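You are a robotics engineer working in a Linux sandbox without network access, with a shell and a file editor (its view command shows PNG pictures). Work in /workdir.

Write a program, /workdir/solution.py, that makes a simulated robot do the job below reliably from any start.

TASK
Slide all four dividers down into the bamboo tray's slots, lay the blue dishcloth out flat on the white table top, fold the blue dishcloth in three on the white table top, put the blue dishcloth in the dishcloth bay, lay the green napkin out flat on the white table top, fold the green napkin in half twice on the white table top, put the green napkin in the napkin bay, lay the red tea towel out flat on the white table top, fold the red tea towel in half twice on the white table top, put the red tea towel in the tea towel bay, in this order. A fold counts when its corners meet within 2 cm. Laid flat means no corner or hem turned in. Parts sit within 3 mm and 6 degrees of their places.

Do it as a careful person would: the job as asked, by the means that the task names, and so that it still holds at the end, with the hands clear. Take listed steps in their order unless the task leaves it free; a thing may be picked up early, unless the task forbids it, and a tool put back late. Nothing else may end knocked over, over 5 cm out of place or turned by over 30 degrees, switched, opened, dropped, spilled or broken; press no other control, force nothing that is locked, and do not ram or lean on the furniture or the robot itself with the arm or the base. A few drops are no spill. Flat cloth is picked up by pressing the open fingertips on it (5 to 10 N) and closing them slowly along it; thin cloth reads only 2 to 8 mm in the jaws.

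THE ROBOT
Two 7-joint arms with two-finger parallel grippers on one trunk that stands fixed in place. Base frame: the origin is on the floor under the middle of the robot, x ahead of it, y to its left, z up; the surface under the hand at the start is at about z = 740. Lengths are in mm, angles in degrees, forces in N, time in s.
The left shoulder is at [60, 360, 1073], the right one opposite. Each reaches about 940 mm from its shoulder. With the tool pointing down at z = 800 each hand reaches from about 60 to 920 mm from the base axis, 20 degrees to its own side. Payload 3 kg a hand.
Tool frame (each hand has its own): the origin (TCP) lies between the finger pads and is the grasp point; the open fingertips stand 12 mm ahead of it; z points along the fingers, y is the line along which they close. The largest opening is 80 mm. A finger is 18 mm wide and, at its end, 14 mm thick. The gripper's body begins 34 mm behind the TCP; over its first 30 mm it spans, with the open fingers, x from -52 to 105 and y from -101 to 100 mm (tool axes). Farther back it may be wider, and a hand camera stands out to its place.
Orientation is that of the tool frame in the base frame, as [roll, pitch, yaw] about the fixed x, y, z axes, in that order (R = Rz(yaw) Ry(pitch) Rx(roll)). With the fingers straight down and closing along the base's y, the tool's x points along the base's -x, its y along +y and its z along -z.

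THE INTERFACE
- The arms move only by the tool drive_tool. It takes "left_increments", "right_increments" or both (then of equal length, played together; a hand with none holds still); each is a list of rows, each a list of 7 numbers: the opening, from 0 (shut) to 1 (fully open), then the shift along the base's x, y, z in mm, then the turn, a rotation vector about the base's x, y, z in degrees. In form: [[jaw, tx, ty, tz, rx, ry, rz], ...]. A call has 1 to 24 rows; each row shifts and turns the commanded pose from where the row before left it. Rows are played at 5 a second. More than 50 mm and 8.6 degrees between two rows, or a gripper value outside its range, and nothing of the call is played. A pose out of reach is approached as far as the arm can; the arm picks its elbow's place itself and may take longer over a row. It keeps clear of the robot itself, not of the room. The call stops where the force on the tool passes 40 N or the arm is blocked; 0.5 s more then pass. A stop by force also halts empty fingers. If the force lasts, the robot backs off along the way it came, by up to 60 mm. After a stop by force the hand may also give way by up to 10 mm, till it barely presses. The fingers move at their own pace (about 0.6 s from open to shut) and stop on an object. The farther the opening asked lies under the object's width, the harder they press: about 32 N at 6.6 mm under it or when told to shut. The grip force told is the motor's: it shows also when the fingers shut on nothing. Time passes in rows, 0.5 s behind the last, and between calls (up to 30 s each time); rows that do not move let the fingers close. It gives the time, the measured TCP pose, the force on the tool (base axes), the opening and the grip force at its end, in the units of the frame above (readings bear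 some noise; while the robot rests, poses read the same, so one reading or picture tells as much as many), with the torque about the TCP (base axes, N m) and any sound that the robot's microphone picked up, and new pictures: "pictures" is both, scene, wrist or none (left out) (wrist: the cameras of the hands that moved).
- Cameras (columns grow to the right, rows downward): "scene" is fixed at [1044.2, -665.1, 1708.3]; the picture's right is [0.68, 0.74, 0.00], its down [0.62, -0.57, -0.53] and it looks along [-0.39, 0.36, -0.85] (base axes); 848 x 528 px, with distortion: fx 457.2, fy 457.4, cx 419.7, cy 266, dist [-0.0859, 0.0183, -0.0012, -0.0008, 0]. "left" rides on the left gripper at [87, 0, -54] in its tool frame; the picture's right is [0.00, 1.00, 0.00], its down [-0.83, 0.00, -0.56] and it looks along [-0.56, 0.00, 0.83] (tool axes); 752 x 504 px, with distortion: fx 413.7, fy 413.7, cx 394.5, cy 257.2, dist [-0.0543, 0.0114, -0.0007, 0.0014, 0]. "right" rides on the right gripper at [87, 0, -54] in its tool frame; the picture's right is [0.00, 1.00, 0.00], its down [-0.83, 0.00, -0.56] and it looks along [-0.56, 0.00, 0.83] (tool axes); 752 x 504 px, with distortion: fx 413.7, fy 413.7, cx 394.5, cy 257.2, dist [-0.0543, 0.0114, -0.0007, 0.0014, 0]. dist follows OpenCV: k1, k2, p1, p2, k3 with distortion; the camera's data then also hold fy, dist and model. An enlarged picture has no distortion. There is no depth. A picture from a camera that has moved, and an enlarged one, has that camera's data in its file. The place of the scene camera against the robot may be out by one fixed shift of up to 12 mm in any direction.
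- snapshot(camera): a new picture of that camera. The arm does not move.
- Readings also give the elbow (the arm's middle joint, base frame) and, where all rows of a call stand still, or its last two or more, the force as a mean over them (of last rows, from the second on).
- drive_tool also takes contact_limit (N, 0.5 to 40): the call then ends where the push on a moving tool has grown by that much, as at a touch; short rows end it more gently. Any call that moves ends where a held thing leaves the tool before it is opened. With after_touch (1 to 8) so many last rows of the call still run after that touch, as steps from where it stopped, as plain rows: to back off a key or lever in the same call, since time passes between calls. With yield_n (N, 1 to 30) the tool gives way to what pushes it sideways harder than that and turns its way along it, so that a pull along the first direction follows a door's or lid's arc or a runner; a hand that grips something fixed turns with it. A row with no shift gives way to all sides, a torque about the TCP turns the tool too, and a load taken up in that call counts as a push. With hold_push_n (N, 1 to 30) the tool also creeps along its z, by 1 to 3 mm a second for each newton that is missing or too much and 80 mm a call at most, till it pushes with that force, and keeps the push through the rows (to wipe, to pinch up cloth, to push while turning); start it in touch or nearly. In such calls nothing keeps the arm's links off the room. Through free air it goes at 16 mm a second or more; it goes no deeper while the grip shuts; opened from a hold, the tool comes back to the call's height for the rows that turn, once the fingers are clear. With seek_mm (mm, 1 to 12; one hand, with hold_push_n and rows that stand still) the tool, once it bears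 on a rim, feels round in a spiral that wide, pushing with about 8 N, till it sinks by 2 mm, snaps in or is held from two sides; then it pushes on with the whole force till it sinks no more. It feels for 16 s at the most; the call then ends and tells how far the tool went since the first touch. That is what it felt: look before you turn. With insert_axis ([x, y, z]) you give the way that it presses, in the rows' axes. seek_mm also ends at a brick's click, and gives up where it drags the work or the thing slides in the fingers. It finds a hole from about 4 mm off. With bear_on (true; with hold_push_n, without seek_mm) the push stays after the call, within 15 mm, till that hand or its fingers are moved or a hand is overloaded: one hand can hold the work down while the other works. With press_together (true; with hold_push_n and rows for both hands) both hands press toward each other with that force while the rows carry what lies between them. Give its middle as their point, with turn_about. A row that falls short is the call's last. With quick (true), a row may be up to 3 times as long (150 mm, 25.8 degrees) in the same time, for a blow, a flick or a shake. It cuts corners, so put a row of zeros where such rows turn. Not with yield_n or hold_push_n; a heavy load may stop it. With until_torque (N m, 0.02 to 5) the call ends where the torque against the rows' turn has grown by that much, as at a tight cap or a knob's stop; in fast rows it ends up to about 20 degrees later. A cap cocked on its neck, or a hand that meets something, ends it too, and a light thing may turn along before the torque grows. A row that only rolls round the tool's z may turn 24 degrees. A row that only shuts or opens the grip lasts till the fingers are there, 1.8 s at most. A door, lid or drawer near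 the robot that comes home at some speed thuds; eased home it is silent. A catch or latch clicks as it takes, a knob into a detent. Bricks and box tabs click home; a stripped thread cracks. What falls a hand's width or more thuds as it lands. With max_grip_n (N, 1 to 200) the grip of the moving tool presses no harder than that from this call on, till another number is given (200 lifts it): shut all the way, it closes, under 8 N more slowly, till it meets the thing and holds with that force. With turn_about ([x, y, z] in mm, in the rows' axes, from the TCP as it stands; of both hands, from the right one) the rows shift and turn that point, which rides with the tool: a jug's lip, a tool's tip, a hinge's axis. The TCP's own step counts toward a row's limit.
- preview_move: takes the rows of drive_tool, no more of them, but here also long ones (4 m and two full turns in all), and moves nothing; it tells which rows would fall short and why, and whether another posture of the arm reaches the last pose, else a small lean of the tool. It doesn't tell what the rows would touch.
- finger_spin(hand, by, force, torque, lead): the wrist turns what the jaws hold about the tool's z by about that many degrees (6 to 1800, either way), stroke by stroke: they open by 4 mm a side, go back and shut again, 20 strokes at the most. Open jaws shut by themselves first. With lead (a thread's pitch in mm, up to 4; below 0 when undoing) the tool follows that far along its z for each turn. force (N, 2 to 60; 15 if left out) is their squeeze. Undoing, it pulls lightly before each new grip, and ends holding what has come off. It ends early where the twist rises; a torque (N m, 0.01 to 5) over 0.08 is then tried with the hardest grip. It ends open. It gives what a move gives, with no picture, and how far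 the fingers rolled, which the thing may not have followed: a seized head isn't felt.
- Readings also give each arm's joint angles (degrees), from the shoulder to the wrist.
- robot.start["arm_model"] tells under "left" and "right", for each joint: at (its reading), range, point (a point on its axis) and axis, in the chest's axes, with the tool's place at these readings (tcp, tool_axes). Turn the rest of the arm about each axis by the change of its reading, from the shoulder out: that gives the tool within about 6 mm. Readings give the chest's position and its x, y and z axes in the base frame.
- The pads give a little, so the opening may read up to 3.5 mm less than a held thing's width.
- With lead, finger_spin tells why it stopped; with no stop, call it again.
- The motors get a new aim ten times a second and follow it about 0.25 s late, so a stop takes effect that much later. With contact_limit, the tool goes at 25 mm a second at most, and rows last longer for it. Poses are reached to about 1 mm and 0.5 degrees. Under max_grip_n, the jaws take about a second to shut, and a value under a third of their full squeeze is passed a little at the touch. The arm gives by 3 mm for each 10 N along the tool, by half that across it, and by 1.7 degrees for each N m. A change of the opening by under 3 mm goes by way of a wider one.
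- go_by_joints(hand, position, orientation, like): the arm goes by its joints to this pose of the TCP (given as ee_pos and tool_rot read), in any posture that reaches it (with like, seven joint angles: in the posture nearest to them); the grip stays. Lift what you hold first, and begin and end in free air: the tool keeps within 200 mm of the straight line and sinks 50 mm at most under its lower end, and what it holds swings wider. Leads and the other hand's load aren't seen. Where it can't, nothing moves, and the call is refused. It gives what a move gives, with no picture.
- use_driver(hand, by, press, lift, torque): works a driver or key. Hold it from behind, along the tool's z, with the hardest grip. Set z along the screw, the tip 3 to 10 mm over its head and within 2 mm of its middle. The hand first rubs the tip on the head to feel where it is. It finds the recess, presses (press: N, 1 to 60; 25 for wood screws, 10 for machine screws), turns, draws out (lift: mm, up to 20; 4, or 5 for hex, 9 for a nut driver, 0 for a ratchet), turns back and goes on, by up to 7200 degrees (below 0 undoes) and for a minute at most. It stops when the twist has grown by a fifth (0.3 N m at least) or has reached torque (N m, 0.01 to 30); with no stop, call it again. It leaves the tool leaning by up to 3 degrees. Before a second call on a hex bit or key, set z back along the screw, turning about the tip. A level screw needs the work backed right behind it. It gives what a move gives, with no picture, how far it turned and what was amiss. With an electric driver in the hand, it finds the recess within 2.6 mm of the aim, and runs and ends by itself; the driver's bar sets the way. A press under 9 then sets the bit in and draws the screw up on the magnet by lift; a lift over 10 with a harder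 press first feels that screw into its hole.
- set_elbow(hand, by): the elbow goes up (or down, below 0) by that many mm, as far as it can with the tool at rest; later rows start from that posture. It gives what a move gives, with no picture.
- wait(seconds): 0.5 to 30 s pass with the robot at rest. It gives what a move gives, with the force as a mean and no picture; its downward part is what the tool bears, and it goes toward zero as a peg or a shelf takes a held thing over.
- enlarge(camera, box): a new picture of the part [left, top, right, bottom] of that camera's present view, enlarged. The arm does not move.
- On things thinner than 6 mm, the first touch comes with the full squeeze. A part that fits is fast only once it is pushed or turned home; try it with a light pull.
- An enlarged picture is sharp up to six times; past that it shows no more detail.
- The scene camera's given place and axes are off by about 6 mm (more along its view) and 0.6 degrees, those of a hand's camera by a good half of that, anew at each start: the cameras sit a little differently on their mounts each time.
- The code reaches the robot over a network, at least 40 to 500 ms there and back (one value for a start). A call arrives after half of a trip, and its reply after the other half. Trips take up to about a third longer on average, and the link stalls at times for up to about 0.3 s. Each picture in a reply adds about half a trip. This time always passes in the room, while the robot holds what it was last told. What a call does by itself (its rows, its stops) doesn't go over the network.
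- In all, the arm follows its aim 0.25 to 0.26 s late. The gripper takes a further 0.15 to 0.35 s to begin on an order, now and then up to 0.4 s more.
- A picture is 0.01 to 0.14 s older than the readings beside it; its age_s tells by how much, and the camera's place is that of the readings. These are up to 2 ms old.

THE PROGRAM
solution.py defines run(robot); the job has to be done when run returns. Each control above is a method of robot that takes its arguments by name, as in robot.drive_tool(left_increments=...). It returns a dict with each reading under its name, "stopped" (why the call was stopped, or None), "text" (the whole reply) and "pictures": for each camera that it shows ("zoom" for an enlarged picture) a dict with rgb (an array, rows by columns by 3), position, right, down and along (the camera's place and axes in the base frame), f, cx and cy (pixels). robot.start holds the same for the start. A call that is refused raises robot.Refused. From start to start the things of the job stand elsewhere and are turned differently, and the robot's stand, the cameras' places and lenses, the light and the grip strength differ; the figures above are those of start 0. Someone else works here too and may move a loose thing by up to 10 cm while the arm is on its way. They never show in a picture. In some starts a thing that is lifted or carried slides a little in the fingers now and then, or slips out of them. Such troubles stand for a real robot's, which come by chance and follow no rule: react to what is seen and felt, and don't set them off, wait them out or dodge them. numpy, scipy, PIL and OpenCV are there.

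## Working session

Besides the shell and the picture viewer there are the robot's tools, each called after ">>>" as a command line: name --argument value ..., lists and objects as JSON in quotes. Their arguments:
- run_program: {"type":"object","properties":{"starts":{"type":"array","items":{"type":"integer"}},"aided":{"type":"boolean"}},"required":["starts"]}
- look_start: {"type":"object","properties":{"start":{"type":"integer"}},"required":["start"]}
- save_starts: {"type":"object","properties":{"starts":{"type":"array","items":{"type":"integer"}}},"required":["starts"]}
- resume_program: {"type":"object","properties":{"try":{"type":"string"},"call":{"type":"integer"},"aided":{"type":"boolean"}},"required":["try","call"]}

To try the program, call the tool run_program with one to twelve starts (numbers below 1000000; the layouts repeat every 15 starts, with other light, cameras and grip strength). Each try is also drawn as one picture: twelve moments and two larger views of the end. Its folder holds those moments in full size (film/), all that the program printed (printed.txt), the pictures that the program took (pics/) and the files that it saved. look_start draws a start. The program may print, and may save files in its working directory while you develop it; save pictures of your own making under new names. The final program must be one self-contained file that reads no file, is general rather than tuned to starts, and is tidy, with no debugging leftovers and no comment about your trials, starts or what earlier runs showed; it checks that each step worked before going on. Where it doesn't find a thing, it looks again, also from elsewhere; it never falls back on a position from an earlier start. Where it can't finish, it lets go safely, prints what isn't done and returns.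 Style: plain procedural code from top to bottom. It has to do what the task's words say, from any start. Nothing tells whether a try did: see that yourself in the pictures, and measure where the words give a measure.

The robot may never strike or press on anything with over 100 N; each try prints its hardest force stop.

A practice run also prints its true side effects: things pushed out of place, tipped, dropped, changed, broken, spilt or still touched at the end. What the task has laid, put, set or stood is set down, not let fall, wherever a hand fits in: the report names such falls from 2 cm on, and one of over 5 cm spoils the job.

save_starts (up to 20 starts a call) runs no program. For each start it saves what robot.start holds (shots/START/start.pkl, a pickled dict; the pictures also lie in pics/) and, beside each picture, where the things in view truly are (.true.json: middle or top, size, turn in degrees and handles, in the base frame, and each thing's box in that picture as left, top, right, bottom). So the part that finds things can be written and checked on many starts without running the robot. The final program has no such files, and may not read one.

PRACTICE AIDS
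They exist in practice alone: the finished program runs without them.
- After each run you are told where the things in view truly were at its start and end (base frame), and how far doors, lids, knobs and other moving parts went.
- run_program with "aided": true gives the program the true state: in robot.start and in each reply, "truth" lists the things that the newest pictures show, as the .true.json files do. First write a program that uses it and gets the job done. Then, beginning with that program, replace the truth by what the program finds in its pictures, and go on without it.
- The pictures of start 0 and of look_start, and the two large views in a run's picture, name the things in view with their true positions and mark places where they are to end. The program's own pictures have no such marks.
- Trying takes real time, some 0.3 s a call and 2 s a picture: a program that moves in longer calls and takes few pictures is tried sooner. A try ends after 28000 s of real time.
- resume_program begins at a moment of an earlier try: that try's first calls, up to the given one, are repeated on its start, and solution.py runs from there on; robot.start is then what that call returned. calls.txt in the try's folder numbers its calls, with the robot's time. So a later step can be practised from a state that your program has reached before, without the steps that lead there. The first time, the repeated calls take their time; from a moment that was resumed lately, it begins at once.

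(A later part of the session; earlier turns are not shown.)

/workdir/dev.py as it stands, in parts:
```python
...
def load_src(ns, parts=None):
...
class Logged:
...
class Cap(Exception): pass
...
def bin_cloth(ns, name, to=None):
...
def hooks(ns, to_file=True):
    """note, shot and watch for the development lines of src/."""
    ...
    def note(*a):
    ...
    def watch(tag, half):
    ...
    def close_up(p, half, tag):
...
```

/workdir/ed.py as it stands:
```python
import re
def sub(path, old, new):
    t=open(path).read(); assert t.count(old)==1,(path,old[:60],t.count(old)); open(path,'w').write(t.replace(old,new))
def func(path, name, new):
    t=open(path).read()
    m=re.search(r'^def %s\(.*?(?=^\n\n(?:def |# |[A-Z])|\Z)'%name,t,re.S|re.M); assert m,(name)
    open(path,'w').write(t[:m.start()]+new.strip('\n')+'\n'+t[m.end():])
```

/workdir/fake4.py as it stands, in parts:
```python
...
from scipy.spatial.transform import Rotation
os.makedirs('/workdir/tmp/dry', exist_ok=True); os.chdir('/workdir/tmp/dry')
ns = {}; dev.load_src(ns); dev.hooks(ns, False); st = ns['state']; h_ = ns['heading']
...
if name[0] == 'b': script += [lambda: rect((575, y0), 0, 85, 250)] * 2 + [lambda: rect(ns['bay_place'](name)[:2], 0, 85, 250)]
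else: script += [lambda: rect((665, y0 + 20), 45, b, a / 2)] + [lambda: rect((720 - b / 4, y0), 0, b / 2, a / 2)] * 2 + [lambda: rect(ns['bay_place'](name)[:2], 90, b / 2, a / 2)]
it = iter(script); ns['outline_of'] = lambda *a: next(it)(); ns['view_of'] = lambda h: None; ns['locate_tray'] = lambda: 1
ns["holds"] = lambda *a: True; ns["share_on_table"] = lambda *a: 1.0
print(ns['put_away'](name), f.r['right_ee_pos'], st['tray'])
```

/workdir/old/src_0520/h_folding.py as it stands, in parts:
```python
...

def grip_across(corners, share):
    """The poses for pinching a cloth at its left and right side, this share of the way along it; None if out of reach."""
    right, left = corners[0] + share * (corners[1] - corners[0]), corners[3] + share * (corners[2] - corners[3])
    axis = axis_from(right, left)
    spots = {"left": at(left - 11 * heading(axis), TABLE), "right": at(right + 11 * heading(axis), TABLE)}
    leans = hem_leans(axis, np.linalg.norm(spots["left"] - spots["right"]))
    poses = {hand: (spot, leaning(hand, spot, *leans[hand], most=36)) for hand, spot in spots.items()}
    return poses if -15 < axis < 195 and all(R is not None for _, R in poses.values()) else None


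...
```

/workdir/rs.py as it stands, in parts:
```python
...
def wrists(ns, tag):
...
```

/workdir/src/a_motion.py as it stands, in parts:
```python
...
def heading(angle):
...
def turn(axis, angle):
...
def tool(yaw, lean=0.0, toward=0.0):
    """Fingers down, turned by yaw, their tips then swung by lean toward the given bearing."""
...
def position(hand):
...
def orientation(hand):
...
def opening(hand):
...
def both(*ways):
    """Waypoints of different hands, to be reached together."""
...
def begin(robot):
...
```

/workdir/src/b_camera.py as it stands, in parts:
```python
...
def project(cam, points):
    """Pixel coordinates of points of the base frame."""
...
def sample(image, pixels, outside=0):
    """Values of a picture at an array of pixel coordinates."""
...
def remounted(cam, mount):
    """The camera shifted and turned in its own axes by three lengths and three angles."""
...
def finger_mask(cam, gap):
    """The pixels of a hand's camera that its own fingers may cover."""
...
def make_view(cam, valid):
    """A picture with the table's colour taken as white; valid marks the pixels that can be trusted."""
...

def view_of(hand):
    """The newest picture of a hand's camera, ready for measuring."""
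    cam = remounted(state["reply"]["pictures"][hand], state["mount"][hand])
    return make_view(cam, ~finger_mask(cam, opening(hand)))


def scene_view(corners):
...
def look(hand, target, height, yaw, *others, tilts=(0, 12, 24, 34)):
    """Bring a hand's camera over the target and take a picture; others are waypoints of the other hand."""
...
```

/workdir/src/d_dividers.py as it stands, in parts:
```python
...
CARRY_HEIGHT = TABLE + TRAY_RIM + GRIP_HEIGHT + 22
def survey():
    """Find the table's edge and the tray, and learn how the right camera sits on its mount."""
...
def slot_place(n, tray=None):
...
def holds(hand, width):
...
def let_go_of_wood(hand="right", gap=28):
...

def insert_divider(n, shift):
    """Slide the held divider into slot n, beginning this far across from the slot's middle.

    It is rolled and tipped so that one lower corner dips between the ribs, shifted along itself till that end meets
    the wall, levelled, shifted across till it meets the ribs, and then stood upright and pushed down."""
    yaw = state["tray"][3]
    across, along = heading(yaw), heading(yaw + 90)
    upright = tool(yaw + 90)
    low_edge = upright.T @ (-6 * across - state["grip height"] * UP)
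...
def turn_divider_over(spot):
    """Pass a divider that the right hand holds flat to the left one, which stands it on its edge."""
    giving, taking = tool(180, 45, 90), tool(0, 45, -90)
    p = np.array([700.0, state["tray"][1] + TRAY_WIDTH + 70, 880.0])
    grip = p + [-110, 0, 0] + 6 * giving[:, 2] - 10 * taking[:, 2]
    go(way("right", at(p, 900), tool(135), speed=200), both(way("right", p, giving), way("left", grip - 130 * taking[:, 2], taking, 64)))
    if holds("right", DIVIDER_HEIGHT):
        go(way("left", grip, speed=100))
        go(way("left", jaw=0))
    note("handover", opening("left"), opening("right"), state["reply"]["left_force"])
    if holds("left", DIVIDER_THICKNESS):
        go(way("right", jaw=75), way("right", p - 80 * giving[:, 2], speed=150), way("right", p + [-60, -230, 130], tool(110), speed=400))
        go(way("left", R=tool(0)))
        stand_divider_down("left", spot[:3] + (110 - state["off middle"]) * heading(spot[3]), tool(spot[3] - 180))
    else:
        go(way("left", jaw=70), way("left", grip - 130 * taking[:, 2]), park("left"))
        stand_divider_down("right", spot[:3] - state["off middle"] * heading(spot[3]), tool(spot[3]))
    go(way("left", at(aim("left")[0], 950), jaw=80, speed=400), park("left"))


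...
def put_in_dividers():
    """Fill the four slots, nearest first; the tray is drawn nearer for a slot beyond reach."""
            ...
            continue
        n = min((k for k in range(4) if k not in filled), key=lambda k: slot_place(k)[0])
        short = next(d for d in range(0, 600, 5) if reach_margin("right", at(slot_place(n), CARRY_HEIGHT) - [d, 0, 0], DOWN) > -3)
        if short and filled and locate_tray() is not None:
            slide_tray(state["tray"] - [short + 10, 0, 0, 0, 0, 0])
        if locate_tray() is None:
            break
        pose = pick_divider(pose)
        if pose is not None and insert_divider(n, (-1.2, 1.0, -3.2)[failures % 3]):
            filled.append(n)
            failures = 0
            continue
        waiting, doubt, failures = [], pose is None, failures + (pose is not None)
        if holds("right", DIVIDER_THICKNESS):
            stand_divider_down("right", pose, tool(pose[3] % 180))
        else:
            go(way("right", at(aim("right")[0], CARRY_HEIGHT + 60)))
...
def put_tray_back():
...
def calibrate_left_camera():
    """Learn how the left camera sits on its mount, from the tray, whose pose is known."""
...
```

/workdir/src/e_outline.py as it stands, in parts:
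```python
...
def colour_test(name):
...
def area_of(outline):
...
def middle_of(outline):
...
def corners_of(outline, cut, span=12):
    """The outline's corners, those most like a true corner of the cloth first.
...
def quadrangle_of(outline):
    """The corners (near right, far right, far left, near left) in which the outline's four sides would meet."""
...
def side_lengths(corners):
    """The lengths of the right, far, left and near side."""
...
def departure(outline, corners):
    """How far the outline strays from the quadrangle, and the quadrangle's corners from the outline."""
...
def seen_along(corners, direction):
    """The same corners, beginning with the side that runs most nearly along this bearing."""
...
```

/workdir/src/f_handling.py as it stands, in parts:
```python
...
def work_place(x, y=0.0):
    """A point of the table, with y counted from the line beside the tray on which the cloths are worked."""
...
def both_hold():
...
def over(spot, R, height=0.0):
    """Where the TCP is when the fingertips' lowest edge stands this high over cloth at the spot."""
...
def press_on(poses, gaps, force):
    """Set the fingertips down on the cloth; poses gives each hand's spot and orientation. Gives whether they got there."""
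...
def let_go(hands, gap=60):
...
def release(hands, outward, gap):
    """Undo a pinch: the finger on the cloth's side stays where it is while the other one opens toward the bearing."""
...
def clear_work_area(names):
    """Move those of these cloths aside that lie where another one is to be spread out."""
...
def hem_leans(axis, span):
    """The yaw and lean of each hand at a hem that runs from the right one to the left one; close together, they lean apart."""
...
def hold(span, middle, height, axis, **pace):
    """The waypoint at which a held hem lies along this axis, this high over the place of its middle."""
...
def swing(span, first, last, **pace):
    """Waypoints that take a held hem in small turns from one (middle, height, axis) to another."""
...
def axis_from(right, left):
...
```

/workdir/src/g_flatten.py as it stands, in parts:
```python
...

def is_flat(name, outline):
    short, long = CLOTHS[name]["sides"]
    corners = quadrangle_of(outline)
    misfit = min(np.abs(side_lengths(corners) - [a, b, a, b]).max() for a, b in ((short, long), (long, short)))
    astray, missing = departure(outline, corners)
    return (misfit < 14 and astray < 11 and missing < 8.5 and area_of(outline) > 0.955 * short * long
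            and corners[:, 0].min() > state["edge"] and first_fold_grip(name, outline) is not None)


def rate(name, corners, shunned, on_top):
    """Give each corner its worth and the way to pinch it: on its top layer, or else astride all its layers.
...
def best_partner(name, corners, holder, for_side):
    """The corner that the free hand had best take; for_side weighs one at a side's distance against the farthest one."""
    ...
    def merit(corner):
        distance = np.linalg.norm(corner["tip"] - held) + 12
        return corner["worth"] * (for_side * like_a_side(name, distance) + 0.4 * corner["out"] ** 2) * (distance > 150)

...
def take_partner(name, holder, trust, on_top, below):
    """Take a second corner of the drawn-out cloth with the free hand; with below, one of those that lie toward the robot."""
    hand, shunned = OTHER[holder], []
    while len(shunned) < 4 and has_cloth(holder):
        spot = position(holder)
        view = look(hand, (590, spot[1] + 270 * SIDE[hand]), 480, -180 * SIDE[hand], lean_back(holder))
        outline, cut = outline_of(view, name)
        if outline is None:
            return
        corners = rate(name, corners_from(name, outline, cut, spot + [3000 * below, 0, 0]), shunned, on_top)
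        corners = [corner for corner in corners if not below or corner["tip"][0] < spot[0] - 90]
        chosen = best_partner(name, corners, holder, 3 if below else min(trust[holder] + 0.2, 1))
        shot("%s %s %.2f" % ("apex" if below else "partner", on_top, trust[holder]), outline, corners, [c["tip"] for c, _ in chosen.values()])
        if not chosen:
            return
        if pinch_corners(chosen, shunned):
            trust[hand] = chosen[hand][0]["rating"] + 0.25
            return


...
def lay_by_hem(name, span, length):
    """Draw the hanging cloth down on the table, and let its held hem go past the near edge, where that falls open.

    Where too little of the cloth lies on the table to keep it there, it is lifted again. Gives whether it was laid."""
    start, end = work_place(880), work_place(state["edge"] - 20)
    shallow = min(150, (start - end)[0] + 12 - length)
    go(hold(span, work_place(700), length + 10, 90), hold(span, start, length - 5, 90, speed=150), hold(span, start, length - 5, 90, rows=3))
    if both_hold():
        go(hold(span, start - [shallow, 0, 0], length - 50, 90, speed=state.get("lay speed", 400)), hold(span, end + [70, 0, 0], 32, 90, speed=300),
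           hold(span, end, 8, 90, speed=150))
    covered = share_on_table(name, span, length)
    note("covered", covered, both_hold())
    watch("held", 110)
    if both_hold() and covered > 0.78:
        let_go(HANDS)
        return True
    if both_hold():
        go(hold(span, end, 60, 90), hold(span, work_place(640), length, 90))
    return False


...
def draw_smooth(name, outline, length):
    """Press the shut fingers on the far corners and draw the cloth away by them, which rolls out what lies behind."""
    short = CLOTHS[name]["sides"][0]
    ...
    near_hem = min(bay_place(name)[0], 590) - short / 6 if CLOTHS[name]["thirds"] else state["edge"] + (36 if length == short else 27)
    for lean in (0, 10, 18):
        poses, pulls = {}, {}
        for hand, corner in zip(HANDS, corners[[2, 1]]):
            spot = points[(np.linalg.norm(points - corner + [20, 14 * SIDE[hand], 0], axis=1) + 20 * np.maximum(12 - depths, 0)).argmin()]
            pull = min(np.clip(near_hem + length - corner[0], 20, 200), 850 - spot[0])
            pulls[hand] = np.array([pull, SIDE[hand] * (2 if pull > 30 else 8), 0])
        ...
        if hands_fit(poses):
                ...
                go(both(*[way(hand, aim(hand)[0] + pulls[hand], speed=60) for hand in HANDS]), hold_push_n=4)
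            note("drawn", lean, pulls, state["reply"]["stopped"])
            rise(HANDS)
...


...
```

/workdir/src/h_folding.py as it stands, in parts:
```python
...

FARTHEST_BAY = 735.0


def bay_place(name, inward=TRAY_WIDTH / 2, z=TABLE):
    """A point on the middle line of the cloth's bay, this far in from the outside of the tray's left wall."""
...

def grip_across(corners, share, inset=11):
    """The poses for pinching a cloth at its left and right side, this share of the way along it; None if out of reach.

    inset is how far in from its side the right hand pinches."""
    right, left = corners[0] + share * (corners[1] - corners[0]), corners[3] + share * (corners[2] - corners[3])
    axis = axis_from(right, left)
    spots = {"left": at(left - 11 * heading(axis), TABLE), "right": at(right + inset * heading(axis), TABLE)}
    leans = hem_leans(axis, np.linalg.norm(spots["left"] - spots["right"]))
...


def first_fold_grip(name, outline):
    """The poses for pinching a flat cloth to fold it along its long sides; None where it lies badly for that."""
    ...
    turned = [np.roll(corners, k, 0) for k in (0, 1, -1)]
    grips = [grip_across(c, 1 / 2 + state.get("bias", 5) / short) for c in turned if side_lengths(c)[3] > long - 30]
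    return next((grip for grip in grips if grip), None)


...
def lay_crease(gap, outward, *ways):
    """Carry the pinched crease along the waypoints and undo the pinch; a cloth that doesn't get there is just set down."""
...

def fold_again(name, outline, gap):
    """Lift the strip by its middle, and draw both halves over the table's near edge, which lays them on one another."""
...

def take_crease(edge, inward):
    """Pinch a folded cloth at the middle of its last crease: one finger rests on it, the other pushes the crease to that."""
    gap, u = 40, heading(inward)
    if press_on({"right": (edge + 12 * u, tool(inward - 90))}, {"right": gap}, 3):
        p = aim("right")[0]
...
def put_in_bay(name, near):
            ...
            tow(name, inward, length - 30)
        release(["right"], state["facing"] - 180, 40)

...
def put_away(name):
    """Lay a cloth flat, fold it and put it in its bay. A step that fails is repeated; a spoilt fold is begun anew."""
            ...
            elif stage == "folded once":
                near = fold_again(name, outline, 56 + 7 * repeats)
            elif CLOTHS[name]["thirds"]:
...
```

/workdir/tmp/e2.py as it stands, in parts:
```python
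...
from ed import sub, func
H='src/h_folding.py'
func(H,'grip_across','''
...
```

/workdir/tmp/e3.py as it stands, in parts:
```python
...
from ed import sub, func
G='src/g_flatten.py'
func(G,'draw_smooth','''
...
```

```bash
cd /workdir && cp -r src old/src_0810 && cat > tmp/e1.py <<'EOF'
import sys; sys.path.insert(0,'/workdir')
from ed import sub, func
func('src/b_camera.py','view_of','''def view_of(hand):
    """The newest picture of a hand's camera, ready for measuring."""
    picture = state["reply"]["pictures"].get(hand) or state["robot"].snapshot(camera=hand)["pictures"][hand]
    cam = remounted(picture, state["mount"][hand])
    return make_view(cam, ~finger_mask(cam, opening(hand)))
''')
func('src/g_flatten.py','is_flat','''def is_flat(name, outline):
    """Whether the outline is that of the whole cloth, with all four corners out, and the cloth lies well for folding."""
    short, long = CLOTHS[name]["sides"]
    corners = quadrangle_of(outline)
    misfit = min(np.abs(side_lengths(corners) - [a, b, a, b]).max() for a, b in ((short, long), (long, short)))
    sharp = [c["tip"] for c in corners_of(outline, np.zeros(len(outline), bool), CLOTHS[name]["leg"]) if c["rating"] > 0.6]
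    out = [np.linalg.norm(outline - c, axis=1).min() < 8.5 or any(np.linalg.norm(tip - c) < 13 for tip in sharp) for c in corners]
    return (misfit < 14 and departure(outline, corners)[0] < 11 and all(out) and area_of(outline) > 0.955 * short * long
            and corners[:, 0].min() > state["edge"] and first_fold_grip(name, outline) is not None)
''')
sub('src/g_flatten.py','''    for lean in (0, 10, 18):
        poses, pulls = {}, {}''','''    for farthest, lean in itertools.product((850, 835, 820, 805), (0, 10, 18)):
        poses, pulls = {}, {}''')
sub('src/g_flatten.py','850 - spot[0])','farthest - spot[0])')
sub('src/g_flatten.py','note("drawn", lean,','note("drawn", farthest, lean,')
sub('src/g_flatten.py','''+ 0.4 * corner["out"] ** 2) * (distance > 150)''','''+ 0.4 * corner["out"] ** (2 if for_side else 6)) * (distance > 150)''')
sub('src/g_flatten.py','''        chosen = best_partner(name, corners, holder, 3 if below else min(trust[holder] + 0.2, 1))''',
'''        chosen = best_partner(name, corners, holder, 3 if below else min(trust[holder] + 0.2, 1) * square)''')
sub('src/g_flatten.py','''    hand, shunned = OTHER[holder], []
''','''    hand, shunned, square = OTHER[holder], [], len(set(CLOTHS[name]["sides"])) == 1
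''')
func('src/d_dividers.py','insert_divider','''def insert_divider(n, failures):
    """Slide the held divider into slot n; after failures it begins a little to one side. Gives whether it is seated.

    It is rolled and tipped so that one lower corner dips between the ribs, shifted along itself till that end meets
    the wall, levelled, shifted across till it meets the ribs, and then stood upright and pushed down."""
    yaw = state["tray"][3]
    across, along = heading(yaw), heading(yaw + 90)
    upright = tool(yaw + 90)
    low_edge = upright.T @ (-6 * across - state["grip height"] * UP)
    middle, seat = slot_place(n) + state["off middle"] * along, TABLE + TRAY_FLOOR + state["grip height"]

    def rolled(edge, roll=22, tip=0.0, **pace):
        R = turn(across, -tip) @ tool(yaw + 90, roll, yaw)
        return way("right", edge - R @ low_edge, R, **pace)

    def held():
        return holds("right", DIVIDER_THICKNESS)

    shift, back = ((-0.5, 2.7), (-2.5, 2.0), (1.0, 4.0), (-1.0, 0.5))[failures % 4]
    before = middle + shift * across - back * along + (TRAY_RIM + 1.2) * UP
    beyond = before + 6 * along
    if held():
        go(way("right", at(middle, CARRY_HEIGHT), upright, speed=220), rolled(before + 12 * UP, tip=2), rolled(before, tip=2, rows=3),
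           rolled(before, tip=2), rolled(beyond, tip=2, rows=4), rolled(beyond - 5 * UP, rows=3))
    if not held():
        return False
    note("   dipped", position("right")[2] - seat, state["reply"]["right_force"], state["reply"]["right_torque"])
    go(rolled(beyond - 5 * UP, rows=3), rolled(beyond - 5 * UP - along - (shift + 10) * across, rows=6), hold_push_n=3)
    note("   across", position("right")[2] - seat, state["reply"]["right_force"], state["reply"]["right_torque"])
    edge = aim("right")[0] + aim("right")[1] @ low_edge
    go(*[rolled(edge - 3 * share * across, 22 * (1 - share)) for share in np.linspace(0, 1, 8)[1:]], hold_push_n=3)
    note("   upright", position("right")[2] - seat, state["reply"]["right_force"], state["reply"]["right_torque"])
    line = aim("right")[0] + 0.7 * across
    if held():
        go(way("right", at(line, min(line[2], seat + 32)), upright, speed=15), way("right", rows=3), contact_limit=8)
    note("   entered", position("right")[2] - seat, state["reply"]["right_force"], state["reply"]["right_torque"])
    if held() and abs(state["reply"]["right_torque"] @ across) < 0.25 + 0.04 * failures:
        go(way("right", at(line, seat - 6), speed=25), contact_limit=8)
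    note("insert", n, failures, position("right")[2] - seat, state["reply"]["right_torque"], opening("right"))
    if not held() or position("right")[2] > seat + 4:
        return False
    go(way("right", at(middle, seat), speed=25))
    let_go_of_wood()
    return True
''')
sub('src/d_dividers.py','insert_divider(n, (-1.2, 1.0, -3.2)[failures % 3])','insert_divider(n, failures)')
func('src/h_folding.py','fold_again','''def take_end(name, outline, tilt):
    """Pinch both layers at the strip's near end, and see that they peel off the table together.

    The inner fingers rest on the strip while the outer ones, tilted down to the table, push its end up against them.
    Gives the span, the middle and the axis of the pinched line, or None."""
    right, left = (at(corner, TABLE) for corner in seen_along(quadrangle_of(outline), 45)[[0, 3]])
    axis = axis_from(right, left)
    across, along = heading(axis), heading(axis - 90)
    spots = {"left": left - 4 * across + 12 * along, "right": right + 8 * across + 12 * along}
    leans = hem_leans(axis, np.linalg.norm(spots["left"] - spots["right"]))
    poses = {hand: (spot, turn(across, -tilt) @ tool(*leans[hand], leans[hand][0])) for hand, spot in spots.items()}
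    if not push_together(poses, along, state.get("end force", 6)):
        release(HANDS, axis + 90, PUSH_GAP)
        return None
    ends = [at(position(hand) - over([0, 0], orientation(hand)), TABLE) for hand in HANDS]
    span, middle = np.linalg.norm(ends[0] - ends[1]) + 1, (ends[0] + ends[1]) / 2
    go(hold(span, middle + 10 * along, 20, axis, speed=100), hold(span, middle + 52 * along, 55, axis, speed=100), pictures="wrist")
    uncovered = np.array([[right + a * along + b * across for a in range(0, 52, 2)] for b in range(0, 60, 2)])
    view = view_of("right")
    left_behind = colour_test(name)(sample(view["logs"], project(view, uncovered))).mean()
    note("end", tilt, span, [e - spots[h] for e, h in zip(ends, HANDS)], [opening(h) for h in HANDS], "left behind", left_behind)
    watch("peeled", 60)
    if both_hold() and left_behind < 0.15 and not state.get("put back"):
        return span, middle, axis
    go(hold(span, middle + 10 * along, 20, axis, speed=100), hold(span, middle - 2 * along, 5, axis, speed=100))
    release(HANDS, axis + 90, PUSH_GAP)
    return None


def fold_again(name, outline, tilt):
    """Lift the strip by one end, draw it straight over the table's near edge, and lay the held end back on the other one."""
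    edge, long = state["edge"], CLOTHS[name]["sides"][1]
    line = take_end(name, outline, tilt)
    if not line:
        return middle_of(outline)
    span, middle, axis = line
    free, crease = long - BITE, max(edge + 25 + long / 2, 670)
    radius, height, along = free - long / 2, free + 25, heading(axis - 90)
    go(hold(span, middle + 0.55 * free * along, 0.6 * free, axis, speed=150),
       *swing(span, (middle + 0.8 * free * along, height, axis), (work_place(600), height, 90), speed=150))
    watch("hung", 120)
    if both_hold():
        brink = work_place(edge - 45)
        go(hold(span, brink, height, 90, speed=200), hold(span, brink, 0.55 * free, 90, speed=200), hold(span, brink, 0.55 * free, 90, rows=3),
           hold(span, work_place(edge + 0.45 * free), 35, 90, speed=150), hold(span, work_place(crease + radius), 14, 90, speed=130))
    watch("drawn", 120)
    arc = ((0.5, 0.55 * radius), (0, 0.88 * radius), (-0.5, 0.58 * radius), (-0.88, 22), (-1, 9))
    lay_crease(PUSH_GAP, 180, *[hold(span, work_place(crease + s * radius), h, 90, speed=110) for s, h in arc])
    state["facing"] = 180
    return work_place(crease - long / 4)
''')
func('src/h_folding.py','take_crease','''def take_crease(edge, inward):
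    """Pinch a folded cloth at the middle of its last crease."""
    return push_together({"right": (edge + 12 * heading(inward), tool(inward - 90))}, heading(inward), 3)
''')
sub('src/h_folding.py','''def take_end(name''','''def push_together(poses, inward, force):
    """Pinch a cloth at its rim: the inner finger rests on it, and the outer one pushes the rim up against that."""
    def shifted(distance, **pace):
        return both(*[way(hand, aim(hand)[0] + distance * inward, **pace) for hand in poses])

    if press_on(poses, dict.fromkeys(poses, PUSH_GAP), force):
        go(shifted(0, jaw=PUSH_GAP - 5), shifted(14, jaw=0, rows=7), shifted(16), shifted(16, rows=2), hold_push_n=force)
    note("pushed", {hand: (position(hand)[2], opening(hand)) for hand in poses}, state["reply"]["stopped"])
    return all(map(has_cloth, poses))


def take_end(name''')
sub('src/h_folding.py','FARTHEST_BAY = 735.0\n','FARTHEST_BAY = 735.0\nPUSH_GAP = 40.0\nBITE = 32.0\n')
sub('src/h_folding.py','release(["right"], state["facing"] - 180, 40)','release(["right"], state["facing"] - 180, PUSH_GAP)')
sub('src/h_folding.py','fold_again(name, outline, 56 + 7 * repeats)','fold_again(name, outline, (2, 4, 0.5)[repeats])')
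sub('src/h_folding.py','1 / 2 + state.get("bias", 5) / short','1 / 2 + 5 / short')
sub('src/g_flatten.py','speed=state.get("lay speed", 400)','speed=400')
sub('src/h_folding.py','''def grip_across(corners, share, inset=11):
    """The poses for pinching a cloth at its left and right side, this share of the way along it; None if out of reach.

    inset is how far in from its side the right hand pinches."""''','''def grip_across(corners, share):
    """The poses for pinching a cloth at its left and right side, this share of the way along it; None if out of reach."""''')
sub('src/h_folding.py','at(right + inset * heading(axis), TABLE)','at(right + 11 * heading(axis), TABLE)')
EOF
python3 tmp/e1.py && sed -i 's/ns\["holds"\] = lambda \*a: True;/ns["holds"] = lambda *a: True; ns["sample"] = lambda *a: np.zeros((3, 3, 3)); ns["project"] = lambda *a: 0; ns["view_of"] = lambda h: {"logs": 0};/; s/rect((720 - b \/ 4, y0), 0, b \/ 2, a \/ 2)/rect((670 - b \/ 4, y0), 0, b \/ 2, a \/ 2)/' fake4.py && for a in "1 -555" "2 -555" "2 -455" "2 -555 p" "2 -455 p"; do echo "=== $a"; python3 fake4.py $a 2>&1 | grep -vE "shot|pinch|held|stretched|covered|watch" | cut -c1-220; done
```

```text
=== 1 -555
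   lean left (32, array([ 880.,   57., 1000.])) lay_by_hem
[ 0] drawn 850 0 {'left': array([91.,  2.,  0.]), 'right': array([91., -2.,  0.])} None
[ 0] across [3.0, 3.0] [-0.  0.  0.] [ 0. -0.  0.] [[0, 0, 7.0], [0, 0, 7.0]]
[ 0] down [[3.0, [0, 0, 7.0]], [3.0, [0, 0, 7.0]]] 
[ 0] pushed {'left': [763.1, 3.0], 'right': [762.5, 3.0]} None
[ 0] end 2 113.97 [array([11.3, 11.3,  0. ]), array([11.4, 11.3,  0. ])] [3.0, 3.0] left behind 0.0
[ 0] down [[3.0, [0, 0, 7.0]], [3.0, [0, 0, 7.0]]] 
[ 0] pushed {'right': [761.0, 3.0]} None
in its bay [683.6, -555.0, 1046.4] [ 752. -555.  740.    0.    0.    0.]
=== 2 -555
   lean left (36, array([ 609., -259., 1231.])) hang_and_draw
   lean left (36, array([ 609., -259., 1231.])) hang_and_draw
   lean left (33, array([ 616., -227., 1197.])) hang_and_draw
[ 0] drawn 850 0 {'left': array([91.,  2.,  0.]), 'right': array([91., -2.,  0.])} None
[ 0] across [3.0, 3.0] [0. 0. 0.] [ 0.1 -0.   0. ] [[0, 0, 7.0], [0, 0, 7.0]]
   lean left (34, array([866.,  16., 889.])) fold_once
[ 0] down [[3.0, [0, 0, 7.0]], [3.0, [0, 0, 7.0]]] 
[ 0] pushed {'left': [763.0, 3.0], 'right': [762.4, 3.0]} None
[ 0] end 2 119.07 [array([11.3, 11.3,  0. ]), array([11.3, 11.3,  0. ])] [3.0, 3.0] left behind 0.0
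[ 0] down [[3.0, [0, 0, 7.0]], [3.0, [0, 0, 7.0]]] 
[ 0] pushed {'right': [761.0, 3.0]} None
in its bay [693.6, -555.0, 1046.4] [ 585. -555.  740.    0.    0.    0.]
=== 2 -455
[ 0] drawn 850 0 {'left': array([91.,  2.,  0.]), 'right': array([91., -2.,  0.])} None
[ 0] across [3.0, 3.0] [0. 0. 0.] [-0. -0.  0.] [[0, 0, 7.0], [0, 0, 7.0]]
[ 0] down [[3.0, [0, 0, 7.0]], [3.0, [0, 0, 7.0]]] 
[ 0] pushed {'left': [763.0, 3.0], 'right': [762.4, 3.0]} None
[ 0] end 2 119.0 [array([11.4, 11.3,  0. ]), array([11.3, 11.3,  0. ])] [3.0, 3.0] left behind 0.0
   lean right (37, array([ 781.,  114., 1119.])) fold_again
[ 0] down [[3.0, [0, 0, 7.0]], [3.0, [0, 0, 7.0]]] 
[ 0] pushed {'right': [761.0, 3.0]} None
in its bay [693.6, -455.0, 1046.4] [ 585. -455.  740.    0.    0.    0.]
=== 2 -555 p
   lean left (36, array([ 609., -259., 1231.])) hang_and_draw
   lean left (36, array([ 609., -259., 1231.])) hang_and_draw
   lean left (33, array([ 616., -227., 1197.])) hang_and_draw
   lean left (40, array([ 880.,   63., 1120.])) lay_by_hem
   lean left (31, array([ 853.,   63., 1105.])) lay_by_hem
[ 0] drawn 850 0 {'left': array([82.,  2.,  0.]), 'right': array([82., -2.,  0.])} None
[ 0] across [3.0, 3.0] [-0.  0.  0.] [ 0.1 -0.   0. ] [[0, 0, 7.0], [0, 0, 7.0]]
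   lean left (34, array([866.,  16., 889.])) fold_once
[ 0] down [[3.0, [0, 0, 7.0]], [3.0, [0, 0, 7.0]]] 
[ 0] pushed {'left': [763.0, 3.0], 'right': [762.4, 3.0]} None
[ 0] end 2 119.07 [array([11.3, 11.3,  0. ]), array([11.3, 11.3,  0. ])] [3.0, 3.0] left behind 0.0
[ 0] down [[3.0, [0, 0, 7.0]], [3.0, [0, 0, 7.0]]] 
[ 0] pushed {'right': [761.0, 3.0]} None
in its bay [693.6, -555.0, 1046.4] [ 585. -555.  740.    0.    0.    0.]
=== 2 -455 p
   lean right (40, array([ 880.,  -63., 1120.])) lay_by_hem
   lean right (31, array([ 853.,  -63., 1105.])) lay_by_hem
[ 0] drawn 850 0 {'left': array([82.,  2.,  0.]), 'right': array([82., -2.,  0.])} None
[ 0] across [3.0, 3.0] [-0. -0.  0.] [-0.  0.  0.] [[0, 0, 7.0], [0, 0, 7.0]]
[ 0] down [[3.0, [0, 0, 7.0]], [3.0, [0, 0, 7.0]]] 
[ 0] pushed {'left': [763.0, 3.0], 'right': [762.4, 3.0]} None
[ 0] end 2 119.0 [array([11.4, 11.3,  0. ]), array([11.3, 11.3,  0. ])] [3.0, 3.0] left behind 0.0
   lean right (37, array([ 781.,  114., 1119.])) fold_again
[ 0] down [[3.0, [0, 0, 7.0]], [3.0, [0, 0, 7.0]]] 
[ 0] pushed {'right': [761.0, 3.0]} None
in its bay [693.6, -455.0, 1046.4] [ 585. -455.  740.    0.    0.    0.]
```

```bash
cd /workdir && python3 - <<'EOF'
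import sys; sys.path.insert(0,'/workdir')
from ed import sub, func
sub('src/h_folding.py','middle + 0.55 * free * along, 0.6 * free','middle + 0.4 * free * along, 0.6 * free')
sub('src/h_folding.py','(middle + 0.8 * free * along, height, axis)','(middle + 0.5 * free * along, height, axis)')
sub('src/h_folding.py','(2, 4, 0.5)[repeats]','state.get("tilts", (2, 4, 0.5))[repeats]')
EOF
cat > exp11.py <<'EOF'
import sys, time, os, traceback
sys.path.insert(0, '/workdir')
import dev, rs
dev.load_src(globals()); dev.hooks(globals())
plain_shot, plain_watch = shot, watch
def save_wrists(tag):
    r = state['reply']; state['w'] = state.get('w', 0) + 1
    ims = [r['pictures'][h]['rgb'][100:, 100:650, ::-1].copy() for h in HANDS if h in r['pictures']]
    if len(ims) < 2: return
    for im, h in zip(ims, HANDS): cv2.putText(im, '%s %s %s %.1f' % (state['k'], tag, h[0], opening(h)), (5, 40), 0, 0.7, (0, 0, 255), 2)
    cv2.imwrite('w%02d.png' % state['w'], np.hstack(ims))
def watch(tag, half):
    if tag == 'peeled': save_wrists(tag); state['second'] = True
    if tag == 'down' and not state.pop('second', False): return
    if tag == 'down': rs.wrists(globals(), tag)
    plain_watch(tag, half)
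def shot(tag, outline, corners=(), marks=(), fold=False):
    plain_shot(tag, outline, corners, marks, fold)
    if fold and outline is not None:
        if not tag.startswith('crumpled'):
            close_up(middle_of(outline), 0.62 * np.ptp(outline, axis=0).max() + 40, 't')
        if tag.startswith('folded once >') and np.ptp(outline, axis=0).max() < 260:
            corner = quadrangle_of(outline)[0]
            look('right', corner + [25, 25, 0], 170, 45, tilts=(48,)); close_up(corner + [35, 35, 0], 230, 'o')
        state['robot'].cap = max(state['robot'].cap, min(state['robot'].now + 100, 900)) if not tag.endswith(('crumpled', 'bay')) else state['robot'].cap
def run(robot):
    robot = dev.Logged(robot); begin(robot)
    k = state['k'] = int(os.getcwd().split('start')[-1])
    names = list(CLOTHS); n = 1 + k % 2
    state['watched'] = ('hung', 'drawn', 'down', 'towed'); state['close ups'] = True
    state['tilts'] = ((2, 4, 0.5), (3.5, 2, 0.5))[k // 2 % 2]
    try:
        survey(); state['home'] = state['tray'].copy()
        robot.cap = 400
        try:
            note('DIVIDERS', put_in_dividers()); put_tray_back()
        except dev.Cap:
            robot.cap = 1e9; note('DIVIDERS capped'); let_go(HANDS)
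        robot.cap = 1e9
        calibrate_left_camera()
        for other in names[:n]: dev.bin_cloth(globals(), other)
        robot.cap = 700
        for j in range(n, 3):
            if robot.now > 560 and j > n: break
            note('CLOTH', names[j])
            clear_work_area(names[j + 1:])
            result = put_away(names[j]); note('RESULT', names[j], result)
            if result != 'in its bay': break
        robot.cap = 1e9
        put_tray_back()
    except dev.Cap:
        note('CAPPED')
    except Exception:
        note(traceback.format_exc())
EOF
cp exp11.py solution.py; python3 fake4.py 2 -455 | grep -E "lean|OUT|LOW|bay"; cat tmp/dry_div2.py | head -40
```

```text
[ 0] shot 8 folded > in its bay area 24046 at [ 735. -455.] [130. 185. 130. 185.] [0.6 0.8]
in its bay [693.6, -455.0, 1046.4] [ 585. -455.  740.    0.    0.    0.]
import sys, os; sys.path.insert(0, '/workdir'); os.chdir('/workdir/tmp/dry')
import dev, fake, glob, numpy as np, re
ns = {}; dev.load_src(ns); dev.hooks(ns, False); st = ns['state']
folder = sys.argv[1]
f = fake.Fake('/workdir/runs/' + folder, int(folder.split('start')[-1])); ns['begin'](f)
line=[l for l in open('/workdir/runs/%s/notes.txt'%folder) if 'calibrated' in l][0]
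g=[np.array(x.split(),float) for x in re.findall(r'\[([-0-9. e]+)\]',line)[1:]]
st['tray']=g[0]; st['mount']['right']=g[1]; st['edge']=460; st['way round']=1; st['home']=st['tray'].copy()
print(ns['put_in_dividers']()); ns['put_tray_back']()
```

```bash
cd /workdir && python3 tmp/dry_div2.py 031_start100 2>&1 | tail -n 22 | cut -c1-200
```

```text
[ 0]    across 36.8 [-0.8, 0.3, 1.0] [-0.01, -0.01, 0.02]
[ 0]    upright 37.2 [-0.8, 0.3, 1.0] [-0.01, -0.01, 0.02]
[ 0]    entered 32.0 [-0.8, 0.3, 1.0] [-0.01, -0.01, 0.02]
[ 0] insert 1 0 -6.0 [-0.01, -0.01, 0.02] 12
[ 0] tray [ 751.3 -453.7    0.3] 127
[ 0] pick [ 680.5 -103.5   91.7] 68 29 29 5 5
[ 0]    dipped 36.8 [-0.8, 0.3, 1.0] [-0.01, -0.01, 0.02]
[ 0]    across 36.8 [-0.8, 0.3, 1.0] [-0.01, -0.01, 0.02]
[ 0]    upright 37.2 [-0.8, 0.3, 1.0] [-0.01, -0.01, 0.02]
[ 0]    entered 32.0 [-0.8, 0.3, 1.0] [-0.01, -0.01, 0.02]
[ 0] insert 2 0 -6.0 [-0.01, -0.01, 0.02] 12
[ 0] tray [ 751.3 -453.7    0.3] 127
[ 0] tray [ 596.9 -425.5    3.3] 134
[ 0] pick [ 735.3 -109.8   93.2] 65 26 34 10 0
[ 0]    dipped 36.8 [-0.8, 0.3, 1.0] [-0.01, -0.01, 0.02]
[ 0]    across 36.8 [-0.8, 0.3, 1.0] [-0.01, -0.01, 0.02]
[ 0]    upright 37.2 [-0.8, 0.3, 1.0] [-0.01, -0.01, 0.02]
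[ 0]    entered 32.0 [-0.8, 0.3, 1.0] [-0.01, -0.01, 0.02]
[ 0] insert 3 0 -6.0 [-0.01, -0.01, 0.02] 12
True
[ 0] tray [ 597.1 -425.5    3.3] 121
[ 0] tray [ 751.6 -453.7    0.3] 103
```

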